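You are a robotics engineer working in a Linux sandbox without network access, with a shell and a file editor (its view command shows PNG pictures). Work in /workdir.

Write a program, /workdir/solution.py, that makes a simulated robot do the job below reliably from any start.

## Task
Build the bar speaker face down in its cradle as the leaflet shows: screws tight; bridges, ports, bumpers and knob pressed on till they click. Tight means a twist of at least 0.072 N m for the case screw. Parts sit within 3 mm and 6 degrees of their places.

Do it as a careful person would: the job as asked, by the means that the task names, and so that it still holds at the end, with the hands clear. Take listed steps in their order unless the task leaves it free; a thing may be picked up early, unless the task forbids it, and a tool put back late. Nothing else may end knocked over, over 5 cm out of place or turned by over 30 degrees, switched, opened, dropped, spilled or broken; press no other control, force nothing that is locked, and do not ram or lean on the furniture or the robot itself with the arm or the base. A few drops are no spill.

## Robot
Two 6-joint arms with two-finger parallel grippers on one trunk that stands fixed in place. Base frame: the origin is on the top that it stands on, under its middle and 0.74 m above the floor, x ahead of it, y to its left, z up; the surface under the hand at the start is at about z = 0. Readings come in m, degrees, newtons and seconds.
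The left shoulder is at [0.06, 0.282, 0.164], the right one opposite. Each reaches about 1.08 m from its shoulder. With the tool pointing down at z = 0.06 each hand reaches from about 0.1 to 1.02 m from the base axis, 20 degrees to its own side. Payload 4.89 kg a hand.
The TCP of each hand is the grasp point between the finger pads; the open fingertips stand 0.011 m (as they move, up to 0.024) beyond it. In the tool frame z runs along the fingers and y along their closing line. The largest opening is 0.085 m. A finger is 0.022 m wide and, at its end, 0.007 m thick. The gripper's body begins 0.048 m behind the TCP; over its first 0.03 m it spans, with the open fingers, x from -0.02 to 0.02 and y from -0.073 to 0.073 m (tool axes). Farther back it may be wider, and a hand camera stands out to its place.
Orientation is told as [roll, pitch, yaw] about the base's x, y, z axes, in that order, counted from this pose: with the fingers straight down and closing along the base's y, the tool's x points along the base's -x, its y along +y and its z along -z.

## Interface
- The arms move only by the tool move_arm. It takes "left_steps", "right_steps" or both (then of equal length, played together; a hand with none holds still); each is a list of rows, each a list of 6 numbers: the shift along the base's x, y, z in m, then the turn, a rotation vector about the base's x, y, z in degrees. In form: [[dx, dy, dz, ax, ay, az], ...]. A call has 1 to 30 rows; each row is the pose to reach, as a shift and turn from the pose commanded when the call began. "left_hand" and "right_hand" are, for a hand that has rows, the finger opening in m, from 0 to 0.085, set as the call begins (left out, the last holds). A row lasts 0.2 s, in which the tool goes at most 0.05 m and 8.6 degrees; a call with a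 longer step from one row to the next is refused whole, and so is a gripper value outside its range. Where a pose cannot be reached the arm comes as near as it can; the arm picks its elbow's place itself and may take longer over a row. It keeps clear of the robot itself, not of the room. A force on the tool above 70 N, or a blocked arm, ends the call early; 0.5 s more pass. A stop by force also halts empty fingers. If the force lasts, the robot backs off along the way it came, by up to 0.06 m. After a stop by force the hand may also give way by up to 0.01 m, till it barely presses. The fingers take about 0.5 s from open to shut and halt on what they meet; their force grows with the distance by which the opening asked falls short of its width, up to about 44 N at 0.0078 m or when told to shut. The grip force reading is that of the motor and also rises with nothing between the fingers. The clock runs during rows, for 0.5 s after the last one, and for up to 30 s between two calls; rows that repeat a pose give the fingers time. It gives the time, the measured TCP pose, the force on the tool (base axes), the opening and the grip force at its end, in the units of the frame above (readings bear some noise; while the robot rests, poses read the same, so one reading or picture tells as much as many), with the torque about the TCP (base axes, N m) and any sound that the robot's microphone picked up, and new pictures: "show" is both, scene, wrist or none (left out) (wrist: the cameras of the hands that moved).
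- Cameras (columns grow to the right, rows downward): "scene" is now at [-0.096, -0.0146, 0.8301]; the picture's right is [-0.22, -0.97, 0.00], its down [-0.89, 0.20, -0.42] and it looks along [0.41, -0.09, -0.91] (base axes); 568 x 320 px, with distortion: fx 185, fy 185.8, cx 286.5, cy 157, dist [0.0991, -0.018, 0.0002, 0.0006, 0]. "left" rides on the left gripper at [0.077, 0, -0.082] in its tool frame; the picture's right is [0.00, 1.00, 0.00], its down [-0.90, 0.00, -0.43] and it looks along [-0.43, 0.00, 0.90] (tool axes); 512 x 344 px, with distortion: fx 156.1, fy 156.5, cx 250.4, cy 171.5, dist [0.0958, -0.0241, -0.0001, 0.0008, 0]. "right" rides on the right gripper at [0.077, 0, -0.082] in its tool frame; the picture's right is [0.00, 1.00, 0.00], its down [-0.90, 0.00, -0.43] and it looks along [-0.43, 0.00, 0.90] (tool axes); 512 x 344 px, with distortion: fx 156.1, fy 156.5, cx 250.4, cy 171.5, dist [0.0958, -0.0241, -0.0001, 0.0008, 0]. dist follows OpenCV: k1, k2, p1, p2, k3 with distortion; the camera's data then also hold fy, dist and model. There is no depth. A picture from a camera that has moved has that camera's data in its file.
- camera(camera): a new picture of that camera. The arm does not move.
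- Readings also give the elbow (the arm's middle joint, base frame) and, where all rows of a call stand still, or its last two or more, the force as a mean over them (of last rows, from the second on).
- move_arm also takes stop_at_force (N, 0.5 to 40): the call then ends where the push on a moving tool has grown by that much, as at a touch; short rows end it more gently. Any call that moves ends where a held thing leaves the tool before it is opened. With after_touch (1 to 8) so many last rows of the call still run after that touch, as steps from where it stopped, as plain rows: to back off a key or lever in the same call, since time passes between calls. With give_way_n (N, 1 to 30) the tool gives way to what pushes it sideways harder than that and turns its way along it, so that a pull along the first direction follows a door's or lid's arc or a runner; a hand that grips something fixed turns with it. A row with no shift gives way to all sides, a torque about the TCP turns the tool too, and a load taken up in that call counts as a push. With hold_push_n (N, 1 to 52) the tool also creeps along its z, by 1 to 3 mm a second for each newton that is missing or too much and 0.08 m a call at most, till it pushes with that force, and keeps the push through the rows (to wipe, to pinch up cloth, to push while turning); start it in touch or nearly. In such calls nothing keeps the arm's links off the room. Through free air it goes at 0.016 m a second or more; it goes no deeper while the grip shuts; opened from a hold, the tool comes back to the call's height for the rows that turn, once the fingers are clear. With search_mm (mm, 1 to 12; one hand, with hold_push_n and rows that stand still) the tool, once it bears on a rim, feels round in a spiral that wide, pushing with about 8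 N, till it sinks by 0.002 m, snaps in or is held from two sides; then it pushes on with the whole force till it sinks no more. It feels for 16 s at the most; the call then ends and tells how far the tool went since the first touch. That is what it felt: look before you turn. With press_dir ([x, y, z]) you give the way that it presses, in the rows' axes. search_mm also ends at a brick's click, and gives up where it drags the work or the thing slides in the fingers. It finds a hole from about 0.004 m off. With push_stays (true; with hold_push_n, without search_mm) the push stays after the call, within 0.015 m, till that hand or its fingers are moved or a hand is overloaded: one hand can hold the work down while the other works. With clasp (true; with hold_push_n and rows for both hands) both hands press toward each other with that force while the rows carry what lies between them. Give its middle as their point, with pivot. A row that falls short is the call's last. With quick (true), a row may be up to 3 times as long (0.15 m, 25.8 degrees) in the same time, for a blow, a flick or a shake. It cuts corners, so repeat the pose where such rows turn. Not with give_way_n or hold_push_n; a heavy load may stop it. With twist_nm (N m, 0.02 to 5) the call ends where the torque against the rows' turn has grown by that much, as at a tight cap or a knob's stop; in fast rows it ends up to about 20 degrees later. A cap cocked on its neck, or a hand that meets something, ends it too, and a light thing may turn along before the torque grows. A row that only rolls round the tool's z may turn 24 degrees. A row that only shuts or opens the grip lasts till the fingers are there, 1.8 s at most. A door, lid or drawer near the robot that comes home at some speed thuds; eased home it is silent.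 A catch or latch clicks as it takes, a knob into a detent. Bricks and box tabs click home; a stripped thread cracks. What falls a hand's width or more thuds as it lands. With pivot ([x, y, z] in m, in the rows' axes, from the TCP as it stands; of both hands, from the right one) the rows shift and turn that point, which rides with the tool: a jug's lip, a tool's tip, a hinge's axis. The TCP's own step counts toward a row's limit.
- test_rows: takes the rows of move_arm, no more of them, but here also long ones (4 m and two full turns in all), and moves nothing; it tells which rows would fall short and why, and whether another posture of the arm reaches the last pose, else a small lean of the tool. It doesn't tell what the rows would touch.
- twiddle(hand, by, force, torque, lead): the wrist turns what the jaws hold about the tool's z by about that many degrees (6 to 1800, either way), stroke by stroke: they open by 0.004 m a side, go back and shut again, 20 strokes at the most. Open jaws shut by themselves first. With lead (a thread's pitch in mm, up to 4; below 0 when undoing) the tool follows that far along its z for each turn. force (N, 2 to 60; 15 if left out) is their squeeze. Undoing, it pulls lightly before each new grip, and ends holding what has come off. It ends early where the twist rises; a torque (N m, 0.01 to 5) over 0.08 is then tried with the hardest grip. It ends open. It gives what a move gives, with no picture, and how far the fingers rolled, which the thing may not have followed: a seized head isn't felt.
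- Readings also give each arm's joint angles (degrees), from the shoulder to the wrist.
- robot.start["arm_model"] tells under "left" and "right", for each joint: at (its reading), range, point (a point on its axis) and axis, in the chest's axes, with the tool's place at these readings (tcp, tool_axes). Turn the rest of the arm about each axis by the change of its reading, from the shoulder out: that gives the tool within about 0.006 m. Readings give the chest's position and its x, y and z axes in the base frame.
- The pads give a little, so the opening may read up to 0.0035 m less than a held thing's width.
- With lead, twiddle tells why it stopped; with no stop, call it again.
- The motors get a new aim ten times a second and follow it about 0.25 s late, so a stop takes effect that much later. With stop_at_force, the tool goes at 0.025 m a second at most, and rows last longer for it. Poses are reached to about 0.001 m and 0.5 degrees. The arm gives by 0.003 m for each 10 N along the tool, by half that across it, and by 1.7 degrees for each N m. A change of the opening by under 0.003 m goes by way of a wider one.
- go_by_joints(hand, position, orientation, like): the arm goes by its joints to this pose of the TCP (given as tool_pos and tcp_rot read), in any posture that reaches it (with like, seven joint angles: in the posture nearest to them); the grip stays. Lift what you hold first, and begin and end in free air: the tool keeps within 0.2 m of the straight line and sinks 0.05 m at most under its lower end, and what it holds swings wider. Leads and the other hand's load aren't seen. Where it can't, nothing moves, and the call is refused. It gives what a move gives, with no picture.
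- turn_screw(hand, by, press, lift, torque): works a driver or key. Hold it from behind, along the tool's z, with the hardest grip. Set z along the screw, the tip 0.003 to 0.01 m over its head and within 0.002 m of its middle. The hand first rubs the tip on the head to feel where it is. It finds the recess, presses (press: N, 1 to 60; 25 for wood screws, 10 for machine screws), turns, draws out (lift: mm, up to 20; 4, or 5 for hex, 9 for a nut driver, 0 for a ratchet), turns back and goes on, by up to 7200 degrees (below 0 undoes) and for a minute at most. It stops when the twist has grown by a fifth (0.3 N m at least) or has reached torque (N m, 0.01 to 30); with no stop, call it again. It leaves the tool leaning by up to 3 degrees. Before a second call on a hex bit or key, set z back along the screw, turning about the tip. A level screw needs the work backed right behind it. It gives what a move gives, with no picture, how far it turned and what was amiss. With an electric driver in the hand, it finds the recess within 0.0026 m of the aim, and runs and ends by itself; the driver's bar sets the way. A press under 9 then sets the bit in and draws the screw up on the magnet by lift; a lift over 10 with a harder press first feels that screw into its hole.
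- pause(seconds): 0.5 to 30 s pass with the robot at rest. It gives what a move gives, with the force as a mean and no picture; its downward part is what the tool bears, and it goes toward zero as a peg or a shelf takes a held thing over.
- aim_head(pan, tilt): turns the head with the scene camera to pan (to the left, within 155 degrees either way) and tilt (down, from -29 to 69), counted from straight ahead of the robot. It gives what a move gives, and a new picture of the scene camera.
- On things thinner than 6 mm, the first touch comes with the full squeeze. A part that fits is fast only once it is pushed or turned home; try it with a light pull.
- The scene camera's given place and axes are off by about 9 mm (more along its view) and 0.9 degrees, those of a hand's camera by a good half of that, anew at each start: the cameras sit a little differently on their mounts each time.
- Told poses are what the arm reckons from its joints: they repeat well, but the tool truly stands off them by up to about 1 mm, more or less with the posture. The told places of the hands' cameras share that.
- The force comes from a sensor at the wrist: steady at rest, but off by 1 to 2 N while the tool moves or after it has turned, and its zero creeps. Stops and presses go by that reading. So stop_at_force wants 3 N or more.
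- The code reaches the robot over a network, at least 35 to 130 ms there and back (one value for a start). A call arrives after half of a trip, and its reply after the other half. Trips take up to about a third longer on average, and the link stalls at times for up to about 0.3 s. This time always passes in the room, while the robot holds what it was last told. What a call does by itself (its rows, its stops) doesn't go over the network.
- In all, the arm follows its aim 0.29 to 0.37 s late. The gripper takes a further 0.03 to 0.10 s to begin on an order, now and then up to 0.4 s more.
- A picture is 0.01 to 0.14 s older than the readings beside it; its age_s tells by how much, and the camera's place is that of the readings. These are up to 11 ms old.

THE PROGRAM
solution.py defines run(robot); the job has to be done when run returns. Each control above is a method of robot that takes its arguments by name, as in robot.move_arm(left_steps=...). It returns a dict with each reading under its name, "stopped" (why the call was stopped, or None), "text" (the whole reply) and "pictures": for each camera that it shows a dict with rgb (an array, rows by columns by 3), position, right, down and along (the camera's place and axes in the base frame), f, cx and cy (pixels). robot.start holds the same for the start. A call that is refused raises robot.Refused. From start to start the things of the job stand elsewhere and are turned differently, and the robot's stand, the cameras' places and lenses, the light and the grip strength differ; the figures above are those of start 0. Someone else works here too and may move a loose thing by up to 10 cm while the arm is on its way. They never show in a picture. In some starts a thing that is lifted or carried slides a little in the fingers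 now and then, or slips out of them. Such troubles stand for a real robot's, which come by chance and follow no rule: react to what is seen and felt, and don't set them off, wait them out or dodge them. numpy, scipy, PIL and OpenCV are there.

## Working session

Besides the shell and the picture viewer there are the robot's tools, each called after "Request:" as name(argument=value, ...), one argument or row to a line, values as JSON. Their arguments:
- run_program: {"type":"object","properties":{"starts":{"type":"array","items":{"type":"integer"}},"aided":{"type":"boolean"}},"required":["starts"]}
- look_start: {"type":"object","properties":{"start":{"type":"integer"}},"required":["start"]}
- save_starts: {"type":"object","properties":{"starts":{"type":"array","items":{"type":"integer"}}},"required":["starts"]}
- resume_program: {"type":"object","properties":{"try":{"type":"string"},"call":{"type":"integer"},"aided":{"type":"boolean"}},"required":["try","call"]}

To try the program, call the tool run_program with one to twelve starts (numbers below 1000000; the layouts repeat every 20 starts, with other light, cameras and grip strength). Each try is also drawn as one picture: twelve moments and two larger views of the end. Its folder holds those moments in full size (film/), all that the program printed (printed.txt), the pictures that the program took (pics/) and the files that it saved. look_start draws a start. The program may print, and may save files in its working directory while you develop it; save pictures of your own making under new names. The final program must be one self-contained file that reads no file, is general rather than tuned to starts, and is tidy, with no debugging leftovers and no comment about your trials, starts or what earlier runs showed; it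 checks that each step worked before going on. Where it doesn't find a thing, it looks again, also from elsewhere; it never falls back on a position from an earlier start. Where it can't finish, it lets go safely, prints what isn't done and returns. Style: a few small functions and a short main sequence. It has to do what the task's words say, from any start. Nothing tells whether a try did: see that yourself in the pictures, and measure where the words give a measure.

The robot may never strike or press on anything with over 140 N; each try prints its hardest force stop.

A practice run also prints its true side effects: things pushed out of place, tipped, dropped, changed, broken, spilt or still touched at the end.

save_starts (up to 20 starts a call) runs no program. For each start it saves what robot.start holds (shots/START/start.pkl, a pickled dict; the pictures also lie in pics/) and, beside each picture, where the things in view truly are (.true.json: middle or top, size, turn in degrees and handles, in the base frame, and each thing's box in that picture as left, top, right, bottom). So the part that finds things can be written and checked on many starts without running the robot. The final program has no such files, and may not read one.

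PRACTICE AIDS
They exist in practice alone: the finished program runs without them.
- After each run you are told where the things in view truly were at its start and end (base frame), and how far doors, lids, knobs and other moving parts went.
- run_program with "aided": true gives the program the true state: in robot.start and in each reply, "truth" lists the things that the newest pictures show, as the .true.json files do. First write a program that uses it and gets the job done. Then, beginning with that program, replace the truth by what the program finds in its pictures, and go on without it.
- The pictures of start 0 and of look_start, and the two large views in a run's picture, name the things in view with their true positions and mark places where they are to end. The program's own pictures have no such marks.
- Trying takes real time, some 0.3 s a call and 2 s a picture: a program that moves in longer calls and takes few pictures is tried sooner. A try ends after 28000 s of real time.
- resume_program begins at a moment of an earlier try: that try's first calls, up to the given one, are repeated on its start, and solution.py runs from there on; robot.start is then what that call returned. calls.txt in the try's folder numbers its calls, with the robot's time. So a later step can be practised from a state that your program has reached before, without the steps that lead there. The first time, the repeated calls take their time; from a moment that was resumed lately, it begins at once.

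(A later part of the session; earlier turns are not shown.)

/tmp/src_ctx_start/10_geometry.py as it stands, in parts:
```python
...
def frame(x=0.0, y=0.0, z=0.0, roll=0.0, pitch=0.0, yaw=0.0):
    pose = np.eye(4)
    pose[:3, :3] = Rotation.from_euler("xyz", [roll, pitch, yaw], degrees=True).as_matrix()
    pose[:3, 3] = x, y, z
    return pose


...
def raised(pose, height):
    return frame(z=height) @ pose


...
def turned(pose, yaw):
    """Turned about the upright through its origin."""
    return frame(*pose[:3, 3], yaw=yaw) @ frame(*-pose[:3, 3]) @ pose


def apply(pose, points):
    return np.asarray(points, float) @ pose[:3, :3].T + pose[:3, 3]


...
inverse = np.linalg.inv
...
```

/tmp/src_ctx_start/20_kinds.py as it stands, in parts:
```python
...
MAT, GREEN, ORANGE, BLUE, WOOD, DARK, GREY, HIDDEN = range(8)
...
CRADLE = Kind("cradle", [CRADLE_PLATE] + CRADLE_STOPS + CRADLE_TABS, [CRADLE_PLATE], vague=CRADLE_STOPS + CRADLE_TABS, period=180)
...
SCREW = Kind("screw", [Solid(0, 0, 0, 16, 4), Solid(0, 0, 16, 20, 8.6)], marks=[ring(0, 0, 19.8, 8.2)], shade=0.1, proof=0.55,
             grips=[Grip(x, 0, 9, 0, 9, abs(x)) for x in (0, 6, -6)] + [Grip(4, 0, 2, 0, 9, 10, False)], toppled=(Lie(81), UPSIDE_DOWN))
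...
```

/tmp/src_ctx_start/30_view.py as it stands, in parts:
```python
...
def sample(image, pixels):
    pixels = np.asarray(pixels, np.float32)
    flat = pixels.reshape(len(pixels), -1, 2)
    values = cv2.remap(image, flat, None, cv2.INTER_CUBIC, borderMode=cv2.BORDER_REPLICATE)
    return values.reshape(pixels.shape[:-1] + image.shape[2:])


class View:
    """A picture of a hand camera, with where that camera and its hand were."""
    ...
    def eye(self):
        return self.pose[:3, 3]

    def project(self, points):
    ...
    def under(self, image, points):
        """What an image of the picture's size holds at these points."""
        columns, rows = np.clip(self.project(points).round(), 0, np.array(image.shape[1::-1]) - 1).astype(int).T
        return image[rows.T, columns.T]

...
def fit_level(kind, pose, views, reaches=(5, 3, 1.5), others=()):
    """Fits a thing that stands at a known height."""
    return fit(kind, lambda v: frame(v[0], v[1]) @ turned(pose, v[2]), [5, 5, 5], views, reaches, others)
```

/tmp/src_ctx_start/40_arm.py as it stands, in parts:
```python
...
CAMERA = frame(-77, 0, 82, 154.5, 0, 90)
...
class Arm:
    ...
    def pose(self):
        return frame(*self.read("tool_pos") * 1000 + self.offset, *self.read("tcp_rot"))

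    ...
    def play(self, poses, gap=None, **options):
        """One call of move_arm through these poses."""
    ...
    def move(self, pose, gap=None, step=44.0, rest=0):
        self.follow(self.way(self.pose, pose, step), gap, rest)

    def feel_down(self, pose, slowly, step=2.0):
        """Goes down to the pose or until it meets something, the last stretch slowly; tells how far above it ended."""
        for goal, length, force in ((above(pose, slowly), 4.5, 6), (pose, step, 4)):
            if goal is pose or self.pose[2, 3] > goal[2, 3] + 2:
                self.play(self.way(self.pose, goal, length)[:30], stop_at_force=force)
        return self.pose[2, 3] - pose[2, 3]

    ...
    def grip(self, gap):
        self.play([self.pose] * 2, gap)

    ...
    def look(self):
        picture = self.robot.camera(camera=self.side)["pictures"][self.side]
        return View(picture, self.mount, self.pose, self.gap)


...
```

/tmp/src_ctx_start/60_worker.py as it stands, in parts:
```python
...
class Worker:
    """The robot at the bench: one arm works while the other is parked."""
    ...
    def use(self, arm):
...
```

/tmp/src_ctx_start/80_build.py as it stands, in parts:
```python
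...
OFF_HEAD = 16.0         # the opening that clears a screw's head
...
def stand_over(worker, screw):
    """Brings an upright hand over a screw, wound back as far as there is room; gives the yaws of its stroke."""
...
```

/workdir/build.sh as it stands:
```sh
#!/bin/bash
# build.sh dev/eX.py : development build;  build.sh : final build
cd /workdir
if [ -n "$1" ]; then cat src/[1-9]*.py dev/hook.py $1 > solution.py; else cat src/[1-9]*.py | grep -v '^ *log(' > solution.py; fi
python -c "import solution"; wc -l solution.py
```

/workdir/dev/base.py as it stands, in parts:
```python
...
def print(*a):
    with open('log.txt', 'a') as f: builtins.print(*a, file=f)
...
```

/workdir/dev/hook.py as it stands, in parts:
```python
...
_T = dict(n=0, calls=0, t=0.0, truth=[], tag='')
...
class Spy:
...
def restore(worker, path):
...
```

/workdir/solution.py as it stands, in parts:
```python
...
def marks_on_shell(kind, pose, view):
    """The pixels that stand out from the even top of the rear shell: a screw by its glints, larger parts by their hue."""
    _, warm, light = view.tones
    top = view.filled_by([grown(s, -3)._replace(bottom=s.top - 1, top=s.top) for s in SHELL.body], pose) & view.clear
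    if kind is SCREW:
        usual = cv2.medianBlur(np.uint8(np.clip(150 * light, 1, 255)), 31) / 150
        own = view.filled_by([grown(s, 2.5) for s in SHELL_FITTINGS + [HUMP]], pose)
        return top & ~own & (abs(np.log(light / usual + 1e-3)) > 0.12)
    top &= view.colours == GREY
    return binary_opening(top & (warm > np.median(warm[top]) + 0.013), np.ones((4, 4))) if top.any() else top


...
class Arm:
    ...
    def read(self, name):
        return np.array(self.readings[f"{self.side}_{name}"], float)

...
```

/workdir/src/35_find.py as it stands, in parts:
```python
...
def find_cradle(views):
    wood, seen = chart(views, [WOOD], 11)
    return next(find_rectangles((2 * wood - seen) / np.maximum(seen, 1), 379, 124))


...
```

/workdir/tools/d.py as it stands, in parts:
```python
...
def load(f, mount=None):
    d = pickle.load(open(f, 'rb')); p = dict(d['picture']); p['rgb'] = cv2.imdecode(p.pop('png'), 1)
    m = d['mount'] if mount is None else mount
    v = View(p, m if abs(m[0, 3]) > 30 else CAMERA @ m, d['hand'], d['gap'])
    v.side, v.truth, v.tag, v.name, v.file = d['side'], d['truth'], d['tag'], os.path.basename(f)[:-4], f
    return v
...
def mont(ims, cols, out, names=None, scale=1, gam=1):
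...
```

```bash
cd /workdir && ./build.sh && python - <<'E'
import ast,re,collections
src=open('solution.py').read(); tree=ast.parse(src)
names=collections.Counter(re.findall(r'[A-Za-z_]\w*',src))
for n in ast.walk(tree):
    if isinstance(n,(ast.FunctionDef,ast.ClassDef)) and names[n.name]<2: print('unused def',n.name)
for n in tree.body:
    if isinstance(n,ast.Assign):
        for t in ast.walk(n):
            if isinstance(t,ast.Name) and isinstance(t.ctx,ast.Store) and names[t.id]<2: print('unused const',t.id)
    if isinstance(n,(ast.Import,ast.ImportFrom)):
        for a in n.names:
            if names[(a.asname or a.name)]<2: print('unused import',a.name)
for f in ast.walk(tree):
    if isinstance(f,ast.FunctionDef):
        st={x.id for x in ast.walk(f) if isinstance(x,ast.Name) and isinstance(x.ctx,ast.Store)}|{a.arg for a in f.args.args}
        ld={x.id for x in ast.walk(f) if isinstance(x,ast.Name) and isinstance(x.ctx,ast.Load)}
        if st-ld-{'_','self'}: print(f.name,st-ld-{'_','self'})
L=sorted(((f.end_lineno-f.lineno+1,f.name) for f in ast.walk(tree) if isinstance(f,ast.FunctionDef)),reverse=True); print(len(L),L[:8])
print(max(map(len,src.split('\n'))), re.findall(r'\blog\(.*|open\(.*|truth|pickle',src.replace('np.log','').replace('opening(','')))
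E
grep -n '#' solution.py | grep -v -- '----' | sed 's/.*#/#/' | cut -c1-130; grep -n 'print(' solution.py
```

```text
1818 solution.py
unused def run
173 [(28, 'fit'), (27, 'calibrate'), (23, 'propped_poses'), (21, 'pick_up'), (21, 'lower'), (21, 'bring'), (19, 'odd_places'), (18, 'tighten')]
142 []
# An upright box, or a cylinder of diameter `length` where there is no width.
# Edges are rows of a point and its tangent.
# Each has its origin under its middle and stands as it is built in.
# Where the fingertips go, the hand's yaw, the width between the pads, how poor a grip it is,
# and whether the part can be built in from it.
# How a part lies: spun about its own axis, then tipped over.
# solids whose silhouette shows well
# other edges that show well
# solids around whatever spoils those edges
# points that differ in colour from a second set; on a green thing they are greener
# a contrast of those spots that tells nothing
# the score that a stray one needs, so that nothing else of its colour is taken for it
# how much brightness counts against hue at its edges
# the turn after which it looks the same; 0 if it is round
# of a hand that grips it
# how much wider than it the fingers come
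# and how much narrower they are told to shut
# how else it may come to lie
# by how much a hand can right it in one go
# not so a part that was only seen from afar, and dimly or at a new place
# on the mast
# around the arms' feet
# its thickness between two heights above its tip
# the support is the share of the thing's edges that were found
# The hand's frame has its origin at the TCP, z up the fingers, y along their closing line and the camera at -x.
# height of the TCP at which hand and load clear all but the leaflet
# at which they clear that too
# and down to which an empty hand may go
# of the wrist from the arm's own axis
# where the front housing and the rear shell first lay
# a held part may come so much closer to things than the hand
# how far they stand out of the wrist, in radii of its links
# about how high the things on the mat get
# Where the camera goes to look over the bench: distance and bearing from the arm's axis, height and pitch.
# The height of the TCP and the pitches of the hand, the best first, for looking at one place.
# in the hand's frame
# where it was picked up
# how it can be set down
# poses of the hand at which a grip has failed
# low down the fingers would push against things
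# later the work may hide one
# how much wider than a part the fingers open to let it go
# and to come for it where there is little room
# how far inside the pads the middle of a screw's head has to be
# of a hand that grips a toppled part to right it
# How the hand comes, in the part's frame, and its load once it has shut: fingers that come askew turn the part.
# only flat on the mat can it be felt which way up it is
# Where a part sits on its host, the point of it that the fingertips press on, whether it clicks,
# and how far above its place it is let go because the fingers have no room to follow.
# how far above its place a part may feel
# the opening that clears a screw's head
# N; with this the fingers slip on a tight screw before its thread suffers
# N; and so they do with this push on its head
# N m
# where to try for a screw's hole
# dragged over the shell it would tip in the fingers
1777:                print(f"A screw is down and withstands {twists[-1]:.2f} N m.")
1803:        print(f"The hand is not clear: {trouble}")
1815:        print("The speaker is built.")
1817:        print(f"Stopped because {trouble}. Not done: {', '.join(seat.kind.name for seat in steps)}.")
```

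Request:
run_program(
  starts=[240,241,242,243,244,245,246,247,248,249],
)

```text
start 240: the program ran to its end; ended at 1370 s after 776 calls; force stops 0; side effects: none; picture: runs/045_start240/film.png
truly, at the start (base frame, m): front housing middle [0.426, -0.1, 0.022], turned -91.0 degrees; steel mesh disc middle [0.181, -0.08, 0.003], turned -77.0 degrees; bar driver middle [0.211, 0.206, 0.012], turned 142.0 degrees; steel mesh disc middle [0.036, 0.235, 0.003], turned 91.0 degrees; bar driver middle [0.12, 0.016, 0.012], turned 86.0 degrees; blue cell pack middle [0.461, 0.122, 0.01], turned -80.0 degrees; sound board middle [0.351, 0.448, 0.024], turned -8.0 degrees; rear shell middle [0.424, -0.383, 0.019], turned 0.0 degrees; driver bridge middle [0.288, 0.344, 0.004], turned 59.0 degrees; driver bridge middle [0.584, 0.211, 0.004], turned -16.0 degrees; bass port middle [0.161, 0.093, 0.011], turned 3.0 degrees; rubber bumper middle [0.505, 0.244, 0.006], turned 114.0 degrees; bass port middle [0.31, 0.165, 0.011], turned 58.0 degrees; rubber bumper middle [0.381, 0.138, 0.006], turned 153.0 degrees; ribbed knob middle [0.404, 0.338, 0.008], turned 106.0 degrees; leaflet middle [0.623, -0.089, 0.133], turned -88.0 degrees
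truly, at the end (base frame, m): front housing middle [0.291, -0.08, 0.034], turned -90.0 degrees; sound board middle [0.292, -0.117, 0.045], turned -90.0 degrees; rear shell middle [0.291, -0.079, 0.055], turned -90.0 degrees; case screw middle [0.256, -0.24, 0.052], turned 171.0 degrees; case screw middle [0.326, 0.081, 0.052], turned -141.0 degrees; bass port middle [0.316, -0.001, 0.055], turned 60.0 degrees; rubber bumper middle [0.292, -0.201, 0.064], turned 74.0 degrees; bass port middle [0.316, -0.157, 0.055], turned 81.0 degrees; rubber bumper middle [0.291, 0.043, 0.064], turned 127.0 degrees; ribbed knob middle [0.28, -0.127, 0.067], turned 55.0 degrees; medium coil middle [0.28, -0.975, 0.011], turned -90.0 degrees
A screw is down and withstands 0.18 N m.
A screw is down and withstands 0.18 N m.
A screw is down and withstands 0.18 N m.
A screw is down and withstands 0.14 N m.
The speaker is built.

start 241: the program ran to its end; ended at 1633 s after 893 calls; force stops 0; side effects: none; picture: runs/045_start241/film.png
truly, at the start (base frame, m): front housing middle [0.447, -0.067, 0.022], turned -90.0 degrees; steel mesh disc middle [0.148, 0.169, 0.003], turned 139.0 degrees; bar driver middle [0.346, 0.443, 0.012], turned -96.0 degrees; steel mesh disc middle [0.132, 0.285, 0.003], turned -19.0 degrees; bar driver middle [0.657, 0.248, 0.012], turned 95.0 degrees; blue cell pack middle [0.298, 0.197, 0.01], turned 84.0 degrees; sound board middle [0.368, 0.212, 0.024], turned -11.0 degrees; rear shell middle [0.37, -0.37, 0.019], turned 0.0 degrees; driver bridge middle [0.473, 0.177, 0.004], turned 129.0 degrees; driver bridge middle [0.217, 0.196, 0.004], turned -85.0 degrees; case screw middle [0.318, -0.483, 0.01], turned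 -7.0 degrees; bass port middle [0.232, 0.324, 0.011], turned 102.0 degrees; rubber bumper middle [0.384, 0.311, 0.006], turned 11.0 degrees; bass port middle [0.136, 0.031, 0.011], turned -107.0 degrees; rubber bumper middle [0.334, 0.338, 0.006], turned 109.0 degrees; ribbed knob middle [0.536, 0.263, 0.008], turned -14.0 degrees
truly, at the end (base frame, m): front housing middle [0.291, -0.079, 0.034], turned -90.0 degrees; sound board middle [0.291, -0.117, 0.045], turned -90.0 degrees; rear shell middle [0.292, -0.08, 0.055], turned -90.0 degrees; case screw middle [0.326, 0.081, 0.052], turned -42.0 degrees; case screw middle [0.255, -0.239, 0.052], turned -86.0 degrees; bass port middle [0.316, -0.158, 0.055], turned 22.0 degrees; rubber bumper middle [0.291, -0.202, 0.064], turned -32.0 degrees; bass port middle [0.317, -0.002, 0.055], turned 24.0 degrees; rubber bumper middle [0.292, 0.042, 0.064], turned 58.0 degrees; ribbed knob middle [0.279, -0.127, 0.067], turned -59.0 degrees; medium coil middle [0.28, -0.975, 0.011], turned -90.0 degrees
A screw is down and withstands 0.12 N m.
A screw is down and withstands 0.12 N m.
A screw is down and withstands 0.12 N m.
A screw is down and withstands 0.18 N m.
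The speaker is built.

start 242: the program ran to its end; ended at 1664 s after 968 calls; force stops 0; side effects: none; picture: runs/045_start242/film.png
truly, at the start (base frame, m): front housing middle [0.383, -0.15, 0.022], turned -97.0 degrees; steel mesh disc middle [0.106, 0.064, 0.003], turned -83.0 degrees; bar driver middle [0.086, -0.122, 0.012], turned 67.0 degrees; bar driver middle [0.239, 0.211, 0.012], turned -90.0 degrees; blue cell pack middle [0.342, 0.149, 0.01], turned -95.0 degrees; sound board middle [0.34, 0.259, 0.024], turned 174.0 degrees; rear shell middle [0.382, -0.446, 0.019], turned 180.0 degrees; driver bridge middle [0.629, 0.149, 0.004], turned -132.0 degrees; driver bridge middle [0.477, 0.161, 0.004], turned 110.0 degrees; rubber bumper middle [0.255, 0.307, 0.006], turned 166.0 degrees; bass port middle [0.07, 0.2, 0.011], turned 37.0 degrees; ribbed knob middle [0.245, 0.38, 0.008], turned 32.0 degrees; leaflet middle [0.57, -0.141, 0.133], turned -93.0 degrees
truly, at the end (base frame, m): front housing middle [0.24, -0.131, 0.034], turned -90.0 degrees; sound board middle [0.24, -0.168, 0.045], turned -90.0 degrees; rear shell middle [0.24, -0.13, 0.055], turned -90.0 degrees; case screw middle [0.205, -0.291, 0.052], turned 51.0 degrees; case screw middle [0.276, 0.029, 0.052], turned -173.0 degrees; bass port middle [0.265, -0.208, 0.055], turned 16.0 degrees; rubber bumper middle [0.24, -0.252, 0.064], turned 130.0 degrees; bass port middle [0.266, -0.053, 0.055], turned 111.0 degrees; rubber bumper middle [0.241, -0.008, 0.064], turned -153.0 degrees; ribbed knob middle [0.228, -0.178, 0.067], turned 36.0 degrees; medium coil middle [0.23, -1.025, 0.011], turned -90.0 degrees; large coil middle [0.23, -1.1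, 0.014], turned -90.0 degrees
A screw is down and withstands 0.18 N m.
A screw is down and withstands 0.18 N m.
A screw is down and withstands 0.18 N m.
A screw is down and withstands 0.18 N m.
The speaker is built.

start 243: the program ran to its end; ended at 1517 s after 868 calls; force stops 0; side effects: none; picture: runs/045_start243/film.png
truly, at the start (base frame, m): front housing middle [0.434, -0.021, 0.022], turned 94.0 degrees; bar driver middle [0.379, 0.346, 0.012], turned -157.0 degrees; steel mesh disc middle [0.02, 0.19, 0.003], turned -81.0 degrees; bar driver middle [0.158, 0.125, 0.012], turned 143.0 degrees; blue cell pack middle [0.584, 0.315, 0.01], turned 87.0 degrees; sound board middle [0.411, 0.229, 0.024], turned -152.0 degrees; rear shell middle [0.403, -0.258, 0.019], turned 0.0 degrees; driver bridge middle [0.454, 0.458, 0.004], turned 46.0 degrees; driver bridge middle [0.56, 0.435, 0.004], turned 89.0 degrees; rubber bumper middle [0.318, 0.57, 0.006], turned -71.0 degrees; bass port middle [0.273, 0.261, 0.011], turned -180.0 degrees; ribbed knob middle [0.195, 0.204, 0.008], turned 77.0 degrees; leaflet middle [0.629, 0.02, 0.133], turned -90.0 degrees; cross screwdriver middle [0.461, -0.379, 0.015], turned -25.0 degrees
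truly, at the end (base frame, m): front housing middle [0.289, 0.02, 0.034], turned -90.0 degrees; sound board middle [0.288, -0.018, 0.045], turned -90.0 degrees; rear shell middle [0.29, 0.019, 0.055], turned -90.0 degrees; case screw middle [0.324, -0.14, 0.052], turned 24.0 degrees; case screw middle [0.325, 0.18, 0.052], turned 48.0 degrees; case screw middle [0.254, -0.14, 0.052], turned 39.0 degrees; case screw middle [0.254, 0.18, 0.052], turned 142.0 degrees; bass port middle [0.315, 0.097, 0.055], turned 155.0 degrees; rubber bumper middle [0.29, 0.141, 0.064], turned -169.0 degrees; bass port middle [0.315, -0.059, 0.055], turned -178.0 degrees; rubber bumper middle [0.29, -0.103, 0.064], turned -164.0 degrees; ribbed knob middle [0.276, -0.028, 0.067], turned 107.0 degrees; medium coil middle [0.28, -0.875, 0.011], turned -90.0 degrees; large coil middle [0.28, -0.95, 0.014], turned -90.0 degrees
A screw is down and withstands 0.13 N m.
A screw is down and withstands 0.18 N m.
A screw is down and withstands 0.14 N m.
A screw is down and withstands 0.11 N m.
The speaker is built.

start 244: the program ran to its end; ended at 1461 s after 832 calls; force stops 0; side effects: none; picture: runs/045_start244/film.png
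truly, at the start (base frame, m): front housing middle [0.422, 0.013, 0.022], turned -90.0 degrees; steel mesh disc middle [0.157, 0.232, 0.003], turned 58.0 degrees; bar driver middle [0.15, 0.062, 0.012], turned -22.0 degrees; steel mesh disc middle [0.223, 0.581, 0.003], turned 87.0 degrees; bar driver middle [0.553, 0.564, 0.012], turned 63.0 degrees; blue cell pack middle [0.468, 0.424, 0.01], turned -81.0 degrees; sound board middle [0.282, 0.316, 0.024], turned -114.0 degrees; rear shell middle [0.46, -0.244, 0.019], turned -177.0 degrees; driver bridge middle [0.497, 0.321, 0.004], turned 19.0 degrees; driver bridge middle [0.38, 0.513, 0.004], turned 129.0 degrees; case screw middle [0.252, -0.235, 0.01], turned -77.0 degrees; bass port middle [0.13, 0.305, 0.011], turned 48.0 degrees; rubber bumper middle [0.378, 0.289, 0.006], turned 64.0 degrees; bass port middle [0.291, 0.531, 0.011], turned -99.0 degrees; rubber bumper middle [0.41, 0.333, 0.006], turned -171.0 degrees; ribbed knob middle [0.579, 0.431, 0.008], turned -24.0 degrees
truly, at the end (base frame, m): front housing middle [0.29, 0.07, 0.034], turned -90.0 degrees; sound board middle [0.291, 0.031, 0.045], turned -90.0 degrees; rear shell middle [0.291, 0.069, 0.055], turned -90.0 degrees; case screw middle [0.254, -0.09, 0.052], turned -114.0 degrees; case screw middle [0.326, 0.23, 0.052], turned -4.0 degrees; bass port middle [0.316, 0.147, 0.055], turned -141.0 degrees; rubber bumper middle [0.29, -0.053, 0.064], turned 11.0 degrees; bass port middle [0.315, -0.009, 0.055], turned 161.0 degrees; rubber bumper middle [0.292, 0.191, 0.064], turned -180.0 degrees; ribbed knob middle [0.279, 0.021, 0.067], turned -82.0 degrees; large coil middle [0.28, -0.9, 0.014], turned -90.0 degrees; medium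 coil middle [0.28, -0.825, 0.011], turned -90.0 degrees
A screw is down and withstands 0.18 N m.
A screw is down and withstands 0.18 N m.
A screw is down and withstands 0.18 N m.
A screw is down and withstands 0.08 N m.
The speaker is built.

start 245: the program ran to its end; ended at 1543 s after 933 calls; force stops 0; side effects: none; picture: runs/045_start245/film.png
truly, at the start (base frame, m): front housing middle [0.439, -0.038, 0.022], turned -90.0 degrees; steel mesh disc middle [0.132, 0.24, 0.003], turned -69.0 degrees; bar driver middle [0.575, 0.345, 0.012], turned 106.0 degrees; steel mesh disc middle [0.235, 0.242, 0.003], turned 115.0 degrees; bar driver middle [0.386, 0.339, 0.012], turned -46.0 degrees; blue cell pack middle [0.096, 0.044, 0.01], turned 1.0 degrees; sound board middle [0.556, 0.481, 0.024], turned 80.0 degrees; rear shell middle [0.472, -0.305, 0.019], turned 0.0 degrees; driver bridge middle [0.393, 0.228, 0.004], turned 156.0 degrees; driver bridge middle [0.515, 0.263, 0.004], turned -90.0 degrees; case screw middle [0.508, -0.237, 0.01], turned -115.0 degrees; bass port middle [0.31, 0.428, 0.011], turned -130.0 degrees; rubber bumper middle [0.485, 0.412, 0.006], turned 154.0 degrees; ribbed knob middle [0.468, 0.333, 0.008], turned 39.0 degrees; leaflet middle [0.629, -0.03, 0.133], turned -90.0 degrees; cross screwdriver middle [0.518, -0.43, 0.015], turned 11.0 degrees
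truly, at the end (base frame, m): front housing middle [0.29, -0.03, 0.034], turned -90.0 degrees; sound board middle [0.29, -0.068, 0.045], turned -90.0 degrees; rear shell middle [0.29, -0.031, 0.055], turned -90.0 degrees; case screw middle [0.254, -0.19, 0.052], turned 151.0 degrees; case screw middle [0.326, 0.13, 0.052], turned 178.0 degrees; bass port middle [0.316, 0.047, 0.055], turned -148.0 degrees; rubber bumper middle [0.289, -0.153, 0.064], turned 3.0 degrees; bass port middle [0.315, -0.109, 0.055], turned 150.0 degrees; rubber bumper middle [0.291, 0.091, 0.064], turned 98.0 degrees; ribbed knob middle [0.278, -0.078, 0.067], turned -17.0 degrees; medium coil middle [0.28, -0.925, 0.011], turned -90.0 degrees; large coil middle [0.28, -1.0, 0.014], turned -90.0 degrees
A screw is down and withstands 0.18 N m.
A screw is down and withstands 0.18 N m.
A screw is down and withstands 0.18 N m.
A screw is down and withstands 0.18 N m.
The speaker is built.

start 246: the program ran to its end; ended at 1754 s after 992 calls; force stops 0; side effects: none; picture: runs/045_start246/film.png
truly, at the start (base frame, m): front housing middle [0.416, -0.144, 0.022], turned -89.0 degrees; steel mesh disc middle [0.072, -0.101, 0.003], turned 101.0 degrees; bar driver middle [0.415, 0.197, 0.012], turned -11.0 degrees; steel mesh disc middle [0.544, 0.13, 0.003], turned -77.0 degrees; bar driver middle [0.211, 0.128, 0.012], turned -8.0 degrees; blue cell pack middle [0.518, 0.334, 0.01], turned 103.0 degrees; sound board middle [0.416, 0.377, 0.024], turned -28.0 degrees; rear shell middle [0.343, -0.433, 0.019], turned -5.0 degrees; driver bridge middle [0.111, 0.031, 0.004], turned 55.0 degrees; driver bridge middle [0.585, 0.213, 0.004], turned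 -162.0 degrees; case screw middle [0.294, -0.351, 0.01], turned -43.0 degrees; bass port middle [0.297, 0.148, 0.011], turned 127.0 degrees; rubber bumper middle [0.331, 0.07, 0.006], turned 90.0 degrees; bass port middle [0.102, 0.243, 0.011], turned -86.0 degrees; rubber bumper middle [0.379, 0.299, 0.006], turned -77.0 degrees; ribbed knob middle [0.382, 0.082, 0.008], turned 1.0 degrees
truly, at the end (base frame, m): front housing middle [0.24, -0.131, 0.034], turned -90.0 degrees; sound board middle [0.24, -0.17, 0.045], turned -90.0 degrees; rear shell middle [0.24, -0.132, 0.055], turned -90.0 degrees; case screw middle [0.275, 0.029, 0.052], turned 14.0 degrees; case screw middle [0.204, -0.291, 0.052], turned -44.0 degrees; bass port middle [0.264, -0.21, 0.055], turned 157.0 degrees; rubber bumper middle [0.24, -0.01, 0.064], turned 60.0 degrees; bass port middle [0.265, -0.054, 0.055], turned -115.0 degrees; rubber bumper middle [0.239, -0.254, 0.064], turned -123.0 degrees; ribbed knob middle [0.228, -0.18, 0.067], turned -22.0 degrees; medium coil middle [0.23, -1.025, 0.011], turned -90.0 degrees; large coil middle [0.23, -1.1, 0.014], turned -90.0 degrees
A screw is down and withstands 0.13 N m.
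A screw is down and withstands 0.18 N m.
A screw is down and withstands 0.18 N m.
A screw is down and withstands 0.18 N m.
The speaker is built.

start 247: the program ran to its end; ended at 1472 s after 801 calls; force stops 0; side effects: none; picture: runs/045_start247/film.png
truly, at the start (base frame, m): front housing middle [0.45, 0.078, 0.022], turned -84.0 degrees; steel mesh disc middle [0.317, 0.401, 0.003], turned 162.0 degrees; bar driver middle [0.097, 0.162, 0.012], turned 17.0 degrees; steel mesh disc middle [0.295, 0.505, 0.003], turned -60.0 degrees; bar driver middle [0.219, 0.399, 0.012], turned -35.0 degrees; blue cell pack middle [0.459, 0.618, 0.01], turned 33.0 degrees; sound board middle [0.506, 0.528, 0.024], turned -113.0 degrees; rear shell middle [0.37, -0.17, 0.019], turned 0.0 degrees; driver bridge middle [0.455, 0.323, 0.004], turned -160.0 degrees; driver bridge middle [0.208, 0.654, 0.004], turned 139.0 degrees; case screw middle [0.307, -0.262, 0.01], turned 174.0 degrees; case screw middle [0.342, -0.4, 0.01], turned 168.0 degrees; bass port middle [0.556, 0.387, 0.011], turned 27.0 degrees; rubber bumper middle [0.413, 0.396, 0.006], turned 42.0 degrees; bass port middle [0.372, 0.325, 0.011], turned 174.0 degrees; rubber bumper middle [0.209, 0.51, 0.006], turned -147.0 degrees
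truly, at the end (base frame, m): front housing middle [0.29, 0.12, 0.034], turned -90.0 degrees; sound board middle [0.291, 0.083, 0.045], turned -90.0 degrees; rear shell middle [0.291, 0.121, 0.055], turned -90.0 degrees; case screw middle [0.326, 0.28, 0.052], turned 142.0 degrees; case screw middle [0.255, -0.04, 0.052], turned -173.0 degrees; bass port middle [0.316, 0.043, 0.055], turned 66.0 degrees; rubber bumper middle [0.291, 0.243, 0.064], turned 18.0 degrees; bass port middle [0.316, 0.199, 0.055], turned 173.0 degrees; rubber bumper middle [0.291, -0.001, 0.064], turned -86.0 degrees; ribbed knob middle [0.279, 0.073, 0.067], turned 163.0 degrees; large coil middle [0.28, -0.85, 0.014], turned -90.0 degrees; medium coil middle [0.28, -0.775, 0.011], turned -90.0 degrees
A screw is down and withstands 0.09 N m.
A screw is down and withstands 0.11 N m.
A screw is down and withstands 0.15 N m.
A screw is down and withstands 0.08 N m.
The speaker is built.

start 248: the program ran to its end; ended at 1608 s after 903 calls; force stops 0; side effects: none; picture: runs/045_start248/film.png
truly, at the start (base frame, m): front housing middle [0.44, 0.126, 0.022], turned -90.0 degrees; steel mesh disc middle [0.173, 0.335, 0.003], turned 92.0 degrees; bar driver middle [0.173, 0.495, 0.012], turned 45.0 degrees; steel mesh disc middle [0.175, 0.073, 0.003], turned -64.0 degrees; bar driver middle [0.276, 0.407, 0.012], turned -89.0 degrees; blue cell pack middle [0.191, 0.616, 0.01], turned 19.0 degrees; sound board middle [0.441, 0.531, 0.024], turned 0.0 degrees; rear shell middle [0.37, -0.192, 0.019], turned 1.0 degrees; driver bridge middle [0.517, 0.384, 0.004], turned 20.0 degrees; driver bridge middle [0.535, 0.586, 0.004], turned 141.0 degrees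; case screw middle [0.391, -0.105, 0.01], turned -97.0 degrees; case screw middle [0.329, -0.369, 0.01], turned -86.0 degrees; case screw middle [0.361, -0.093, 0.01], turned 114.0 degrees; bass port middle [0.252, 0.521, 0.011], turned 119.0 degrees; rubber bumper middle [0.288, 0.584, 0.006], turned 166.0 degrees; bass port middle [0.507, 0.478, 0.011], turned -160.0 degrees
truly, at the end (base frame, m): front housing middle [0.29, 0.119, 0.034], turned -90.0 degrees; sound board middle [0.291, 0.081, 0.045], turned -90.0 degrees; rear shell middle [0.291, 0.119, 0.055], turned -90.0 degrees; case screw middle [0.326, 0.279, 0.052], turned -128.0 degrees; case screw middle [0.254, -0.041, 0.052], turned 63.0 degrees; bass port middle [0.316, 0.041, 0.055], turned 83.0 degrees; rubber bumper middle [0.29, -0.003, 0.064], turned 55.0 degrees; bass port middle [0.316, 0.197, 0.055], turned 174.0 degrees; rubber bumper middle [0.291, 0.241, 0.064], turned -155.0 degrees; ribbed knob middle [0.279, 0.071, 0.067], turned 34.0 degrees; large coil middle [0.28, -0.85, 0.014], turned -90.0 degrees; medium coil middle [0.28, -0.775, 0.011], turned -90.0 degrees
A screw is down and withstands 0.18 N m.
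A screw is down and withstands 0.14 N m.
A screw is down and withstands 0.10 N m.
A screw is down and withstands 0.08 N m.
The speaker is built.

start 249: the program ran to its end; ended at 1562 s after 863 calls; force stops 0; side effects: none; picture: runs/045_start249/film.png
truly, at the start (base frame, m): front housing middle [0.435, 0.107, 0.022], turned -101.0 degrees; steel mesh disc middle [0.146, 0.057, 0.003], turned 0.0 degrees; bar driver middle [0.195, 0.535, 0.012], turned 110.0 degrees; steel mesh disc middle [0.349, 0.328, 0.003], turned 10.0 degrees; bar driver middle [0.381, 0.609, 0.012], turned 59.0 degrees; blue cell pack middle [0.1, 0.144, 0.01], turned 31.0 degrees; sound board middle [0.2, 0.45, 0.024], turned -87.0 degrees; rear shell middle [0.364, -0.23, 0.019], turned 1.0 degrees; driver bridge middle [0.325, 0.399, 0.004], turned 171.0 degrees; driver bridge middle [0.587, 0.352, 0.004], turned 44.0 degrees; case screw middle [0.466, -0.15, 0.01], turned -22.0 degrees; case screw middle [0.37, -0.129, 0.01], turned -31.0 degrees; case screw middle [0.399, -0.098, 0.01], turned -176.0 degrees; bass port middle [0.177, 0.359, 0.011], turned -12.0 degrees; rubber bumper middle [0.445, 0.371, 0.006], turned 143.0 degrees; bass port middle [0.116, 0.256, 0.011], turned -122.0 degrees
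truly, at the end (base frame, m): front housing middle [0.291, 0.071, 0.034], turned -90.0 degrees; sound board middle [0.291, 0.033, 0.045], turned -90.0 degrees; rear shell middle [0.292, 0.071, 0.055], turned -90.0 degrees; case screw middle [0.326, 0.231, 0.052], turned 32.0 degrees; case screw middle [0.256, -0.09, 0.052], turned -131.0 degrees; bass port middle [0.317, -0.007, 0.055], turned 124.0 degrees; rubber bumper middle [0.291, 0.193, 0.064], turned 132.0 degrees; bass port middle [0.316, 0.149, 0.055], turned 161.0 degrees; rubber bumper middle [0.292, -0.051, 0.064], turned -123.0 degrees; ribbed knob middle [0.28, 0.023, 0.067], turned 145.0 degrees; large coil middle [0.28, -0.9, 0.014], turned -90.0 degrees; medium coil middle [0.28, -0.825, 0.011], turned -90.0 degrees
A screw is down and withstands 0.12 N m.
A screw is down and withstands 0.18 N m.
A screw is down and withstands 0.18 N m.
A screw is down and withstands 0.11 N m.
The speaker is built.
```

```bash
cd /workdir && cp solution.py /tmp/final_v1.py && cp solution.py dev/final_v1.py && sed -n '1,5p;330,345p' runs/045_start247/calls.txt | cut -c1-200; ls runs/045_start247 runs/045_start247/film; ls runs/045_start247/pics | grep png | tr '\n' ' '; grep -h 'twist' runs/04[12]*/log.txt | sed 's/.*twist //' | tr '\n' ' '; grep -il crack runs/0[34]*/calls.log; cat tools/chk.py; cat dev/e31.py
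```

```text
1 1.1 s move_arm
2 4.3 s move_arm
3 8.1 s move_arm
4 9.1 s move_arm
5 12.1 s move_arm
330 524.2 s camera
331 525.7 s move_arm
332 525.8 s camera
333 527.2 s move_arm
334 529.8 s move_arm
335 531.2 s move_arm
336 533.4 s move_arm
337 533.5 s test_rows
338 538.5 s move_arm
339 540.7 s move_arm
340 543.5 s move_arm
341 544.9 s move_arm
342 546.3 s move_arm
343 547.2 s move_arm
344 548.8 s move_arm
345 550.7 s move_arm
runs/045_start247:
calls.txt
film
film.png
pics
printed.txt
solution.py

runs/045_start247/film:
00_0s.png
01_58s.png
02_95s.png
03_162s.png
04_234s.png
05_361s.png
06_504s.png
07_732s.png
08_861s.png
09_1066s.png
10_1254s.png
11_1472s.png
000_left.png 000_right.png 000_scene.png 013_right.png 016_right.png 020_right.png 024_right.png 027_right.png 031_right.png 034_right.png 036_right.png 039_right.png 041_right.png 044_right.png 049_right.png 052_right.png 056_right.png 059_right.png 063_right.png 066_right.png 075_left.png 079_left.png 082_left.png 086_left.png 089_left.png 093_left.png 096_left.png 098_left.png 101_left.png 103_left.png 106_left.png 110_left.png 114_left.png 117_left.png 120_left.png 124_left.png 127_left.png 131_left.png 133_left.png 159_right.png 168_right.png 193_left.png 195_left.png 211_left.png 220_left.png 240_left.png 243_left.png 263_left.png 265_left.png 281_left.png 283_left.png 303_left.png 305_left.png 327_left.png 329_left.png 350_left.png 352_left.png 372_left.png 374_left.png 398_right.png 400_right.png 419_right.png 421_right.png 428_right.png 490_right.png 492_right.png 499_right.png 568_right.png 570_right.png 577_right.png 645_right.png 647_right.png 654_right.png 738_left.png 740_left.png 747_left.png 760_left.png 762_left.png 777_left.png 779_left.png 786_left.png 798_left.png 800_left.png 807_left.png 820_left.png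 822_left.png 829_left.png 841_left.png 843_left.png 850_left.png [0.09 0.07 0.11 0.1 ] [0.15 0.18] [0.11 0.13] [0.12 0.12] [0.18 0.11] [0.18 0.18] [0.18 0.18] [0.18 0.18] [0.13 0.13] [0.18 0.18] [0.11 0.18] [0.12 0.12] [0.1  0.13] [0.15 0.15] [0.18 0.18] [0.12 0.1 ] [0.18 0.18] [0.13 0.18] [0.18 0.18] [0.07 0.12 0.13] [0.18 0.18] [0.18 0.11] [0.11 0.18] [0.11 0.14] [0.09 0.12] [0.03 0.18 0.18] [0.1 0.1] [0.18 0.13] [0.13 0.13] [0.11 0.12] [0.18 0.12] [0.11 0.15] [0.18 0.18] [0.18 0.18] [0.12 0.14] [0.11 0.15] [0.11 0.15] [0.1  0.11] [0.18 0.15] [0.14 0.18] [0.14 0.15] [0.11 0.11] [0.12 0.13] [0.18 0.18] [0.14 0.18] [0.1  0.18] [0.18 0.18] [0.18 0.18] [0.18 0.18] [0.18 0.18] [0.08 0.11] [0.09 0.18] [0.18 0.11] [0.08 0.09] [0.09 0.12] [0.12 0.14] [0.13 0.11] [0.1  0.18] [0.11 0.13] [0.18 0.18] [0.18 0.18] [0.1  0.18] [0.18 0.18] [0.18 0.18] [0.14 0.15] [0.12 0.13] """chk.py run : last true pose of each built part against its seat (aided runs)"""
from d import *
for r in sorted(sum((glob.glob('/workdir/runs/%s_start*'%a) for a in sys.argv[1:]),[])):
    last={}; H=None
    fs=sorted(glob.glob(r+'/state_*.pk'),key=lambda f:int(f.split('_')[-1][:-3])); built=dict(pickle.load(open(fs[-1],'rb'))['built'])
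    for f in sorted(glob.glob(r+'/v*.pkl')):
        T=pickle.load(open(f,'rb'))['truth']
        for t in T:
            if t['name']=='front housing': H=frame(*np.array(t['centre'][:2])*1000,12,yaw=t['yaw'])
        for i,s in enumerate(STEPS[1:]):
            if H is None: break
            c=apply(H,(*s.place,s.z+23.4*(s.host is SHELL)+s.kind.points[:,2].max()/2))
            for t in T:
                if 'centre' in t and t['name'].split()[-1]==s.kind.name.split()[-1] and np.linalg.norm(np.array(t['centre'])*1000-c)<12:
                    last[i]=(s.kind.name,np.array(t['centre'])*1000-c+(0,0,4.6*(s.kind is SCREW)),t['tilt'],wrap(t['yaw']-angles(H)[2],s.kind.period) if s.kind.period else 0)
    bad=[(n,e.round(1),t,y) for n,e,t,y in last.values() if np.linalg.norm(e)>2.2 or t>2 or abs(y)>2]
    print(r.split('/')[-1],'unseen:',[s.kind.name for i,s in enumerate(STEPS[1:]) if i not in last],'off:',bad)
def run(robot):
    try:
        worker = Worker(Spy(robot)); restore(worker, '/workdir/runs/038_start171/state_641.pk'); arm = worker.arm = worker.arms[0]
        def tell(): arm.look(); print([(t['centre'], t['tilt']) for t in _T['truth'] if 'housing' in t['name']])
        worker.travel(frame(466, -168, 145, 0, 25, 21.5)); tell()
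        arm.grip(85); robot.pause(seconds=3); tell()
    except Exception: print(traceback.format_exc())
```

View /workdir/runs/045_start247/film.png

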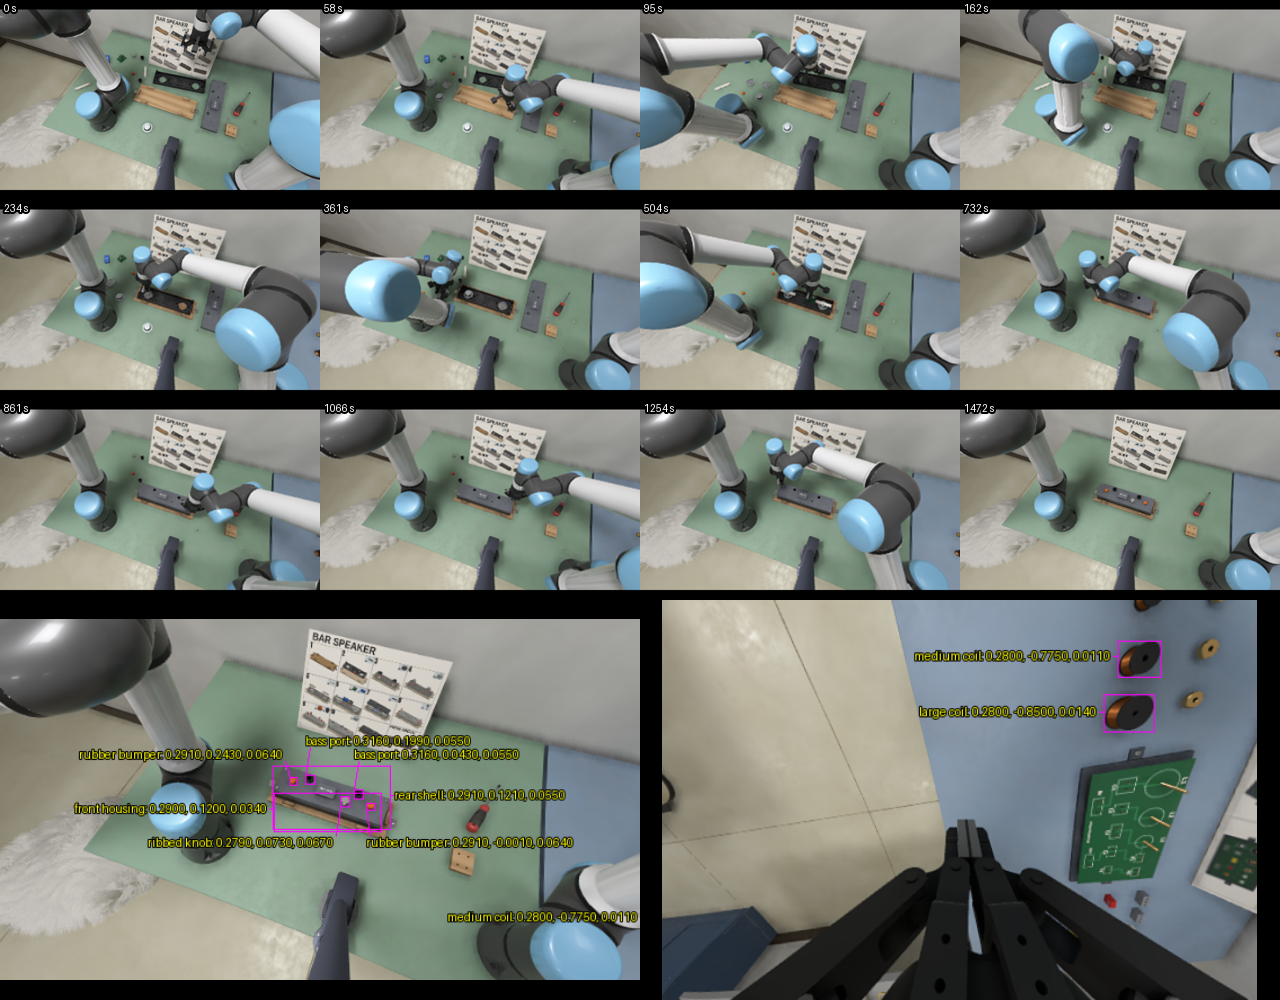

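```bash
cd /workdir/tools && cat ../runs/045_start247/pics/398_right.json | tr -d ' \n' | cut -c1-600; echo; cat > inner.py <<'E'
"""inner.py run : the open housing as the last picture before the shell shows it"""
from d import *
import json
def pic(f):
    j=json.load(open(f[:-4]+'.json')); j['rgb']=cv2.imread(f)[...,::-1]
    j.setdefault('f',j.get('fx'))
    P=np.eye(4); P[:3,:3]=np.array([j['right'],j['down'],j['along']]).T; P[:3,3]=np.array(j['position'])*1000
    v=View(j,CAMERA,P@inverse(CAMERA),85); v.name=os.path.basename(f)[:-4]; return v
def pics(r): return [pic(f) for f in sorted(glob.glob(r+'/pics/*t.png'),key=lambda f:int(os.path.basename(f).split('_')[0]))][2:]
if __name__=='__main__':
  ims=[];lab=[]
  for r in sorted(glob.glob('/workdir/runs/%s_start*'%sys.argv[1])):
    vs=pics(r); c=fit_level(CRADLE,find_cradle(vs[:1]),vs[:3],(12,8,5,3)).pose; c=frame(*c[:2,3],yaw=-90)
    g=np.stack(np.meshgrid(np.arange(-200,200,0.66),np.arange(75,-75,-0.66),[33.]),-1)[:,:,0]
    seat=apply(c,[(x,y,33) for x in range(-55,-4,5) for y in range(-14,15,4)])
    sc=[np.mean(v.under(v.colours,seat)==BLUE)*v.eye[2]/np.linalg.norm(v.eye-seat.mean(0))**2 for v in vs]; v=vs[int(np.argmax(sc))]
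    ims.append(sample(v.rgb,v.project(apply(c,g)))); lab.append(r.split('start')[-1]+' '+v.name)
  print(lab); mont(ims,2,'a',lab,gam=0.8)
E
python inner.py 045
```

```text
{"position":[0.2867,-0.1711,0.2073],"right":[-0.0003,1.0,-0.0007],"down":[0.9015,0.0006,0.4326],"along":[0.4326,-0.0005,-0.9015],"f":156.1,"cx":250.4,"cy":171.5,"fy":156.5,"dist":[0.0958,-0.0241,-0.0001,0.0008,0],"model":"radial","age_s":0.044}

['240 013_right', '241 013_right', '242 013_right', '243 013_right', '244 013_right', '245 013_right', '246 461_right', '247 013_right', '248 013_right', '249 013_right']
```

View /workdir/v/a.png

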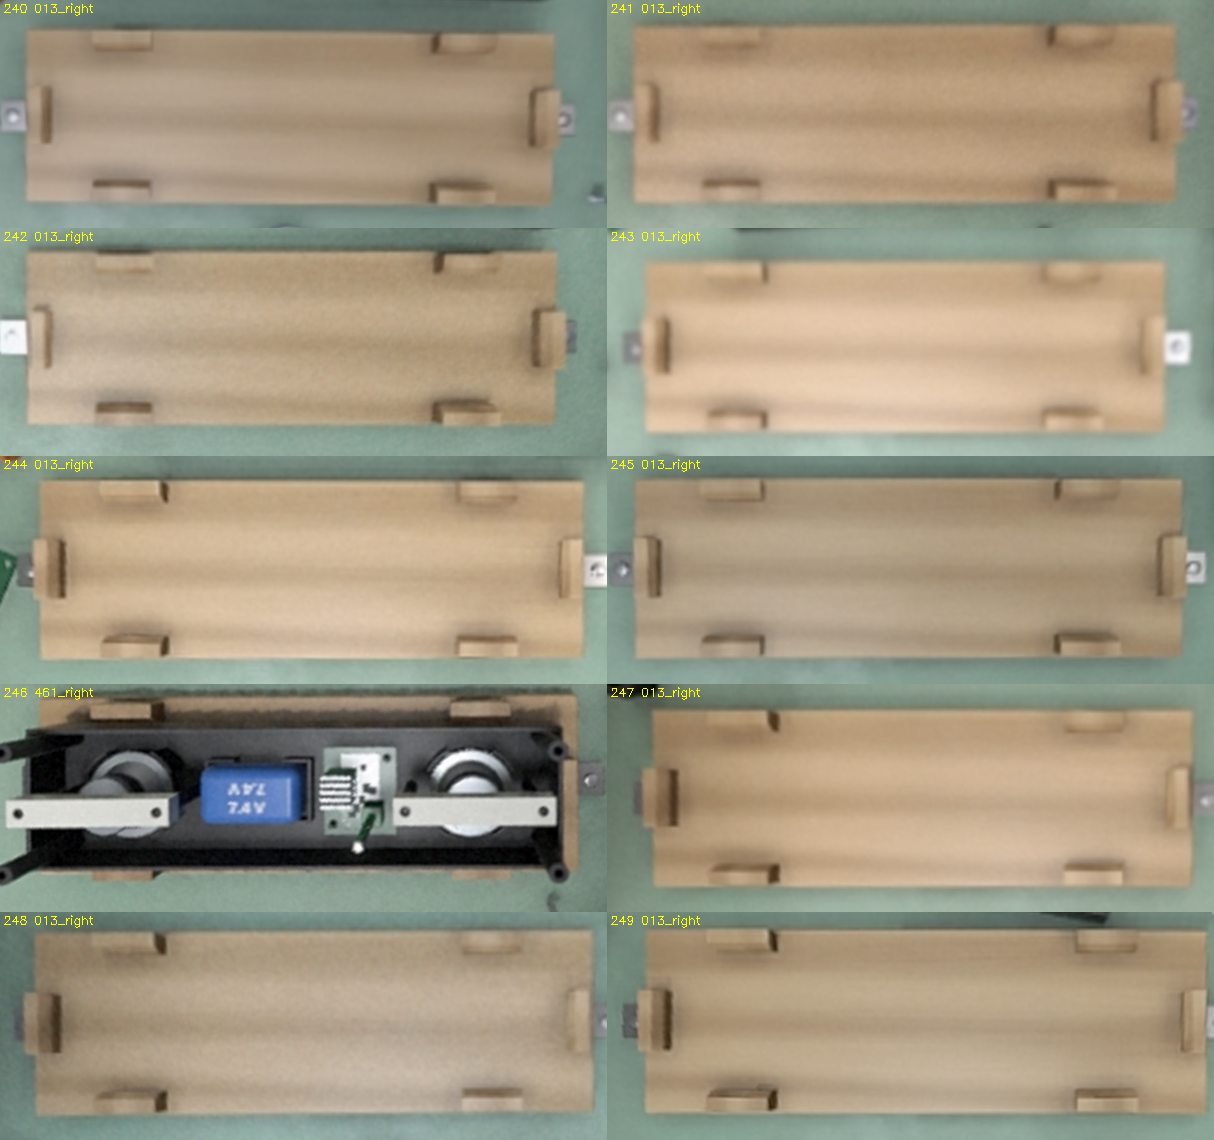

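```bash
cd /workdir && ls runs/*start207/state_* | tr '\n' ' ' | tail -c 300; cat > dev/e40.py <<'E'

import glob
def run(robot):
    try:
        worker = Worker(Spy(robot)); f = max(glob.glob('/workdir/runs/041_start207/state_*.pk'), key=lambda f: int(f.split('_')[-1][:-3]))
        restore(worker, f); worker.arm = None
        for a in worker.arms: a.offset = np.zeros(3)
        worker.use(worker.arms[0])
        for t in [t for t in worker.bench.built if t.kind is SCREW]:
            yaws = stand_over(worker, t.pose); arm = worker.arm
            def true():
                arm.look()
                c = [s for s in _T['truth'] if s['name'] == 'case screw' and np.linalg.norm(np.array(s['centre'][:2]) * 1000 - t.pose[:2, 3]) < 8]
                return c[0] if c else None
            arm.grip(OFF_HEAD); s = true(); xy = np.array(s['centre'][:2]) * 1000
            arm.move(frame(*xy, arm.pose[2, 3], yaw=yaws[0]))
            arm.feel_down(raised(arm.pose, -34), 12, 1.2)
            p = frame(*xy, arm.pose[2, 3] + 0.6, yaw=yaws[0]); out = []
            for turn in (2, 4, 6, 9, 13, 20):
                arm.move(p, OFF_HEAD, rest=2); m0, f0 = arm.read('moment')[2], arm.read('wrist_force')
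                arm.grip(0); arm.play([turned(p, -k) for k in range(turn + 1)] + [turned(p, -turn)] * 3)
                m, F = arm.read('moment')[2] - m0, arm.read('wrist_force') - f0
                arm.grip(OFF_HEAD + 20); e = true()
                out.append('%d: %.3f F%.0f %s' % (turn, m, np.hypot(*F[:2]), e and e['yaw'] - s['yaw']))
            print(s['centre'], s['yaw'], '; '.join(out))
            arm.move(raised(arm.pose, 30))
    except Exception: print(traceback.format_exc())
E
./build.sh dev/e40.py
```

```text
tart207/state_463.pk runs/041_start207/state_513.pk runs/041_start207/state_540.pk runs/041_start207/state_587.pk runs/041_start207/state_610.pk runs/041_start207/state_653.pk runs/041_start207/state_679.pk runs/041_start207/state_718.pk runs/041_start207/state_739.pk runs/041_start207/state_760.pk 1935 solution.py
```

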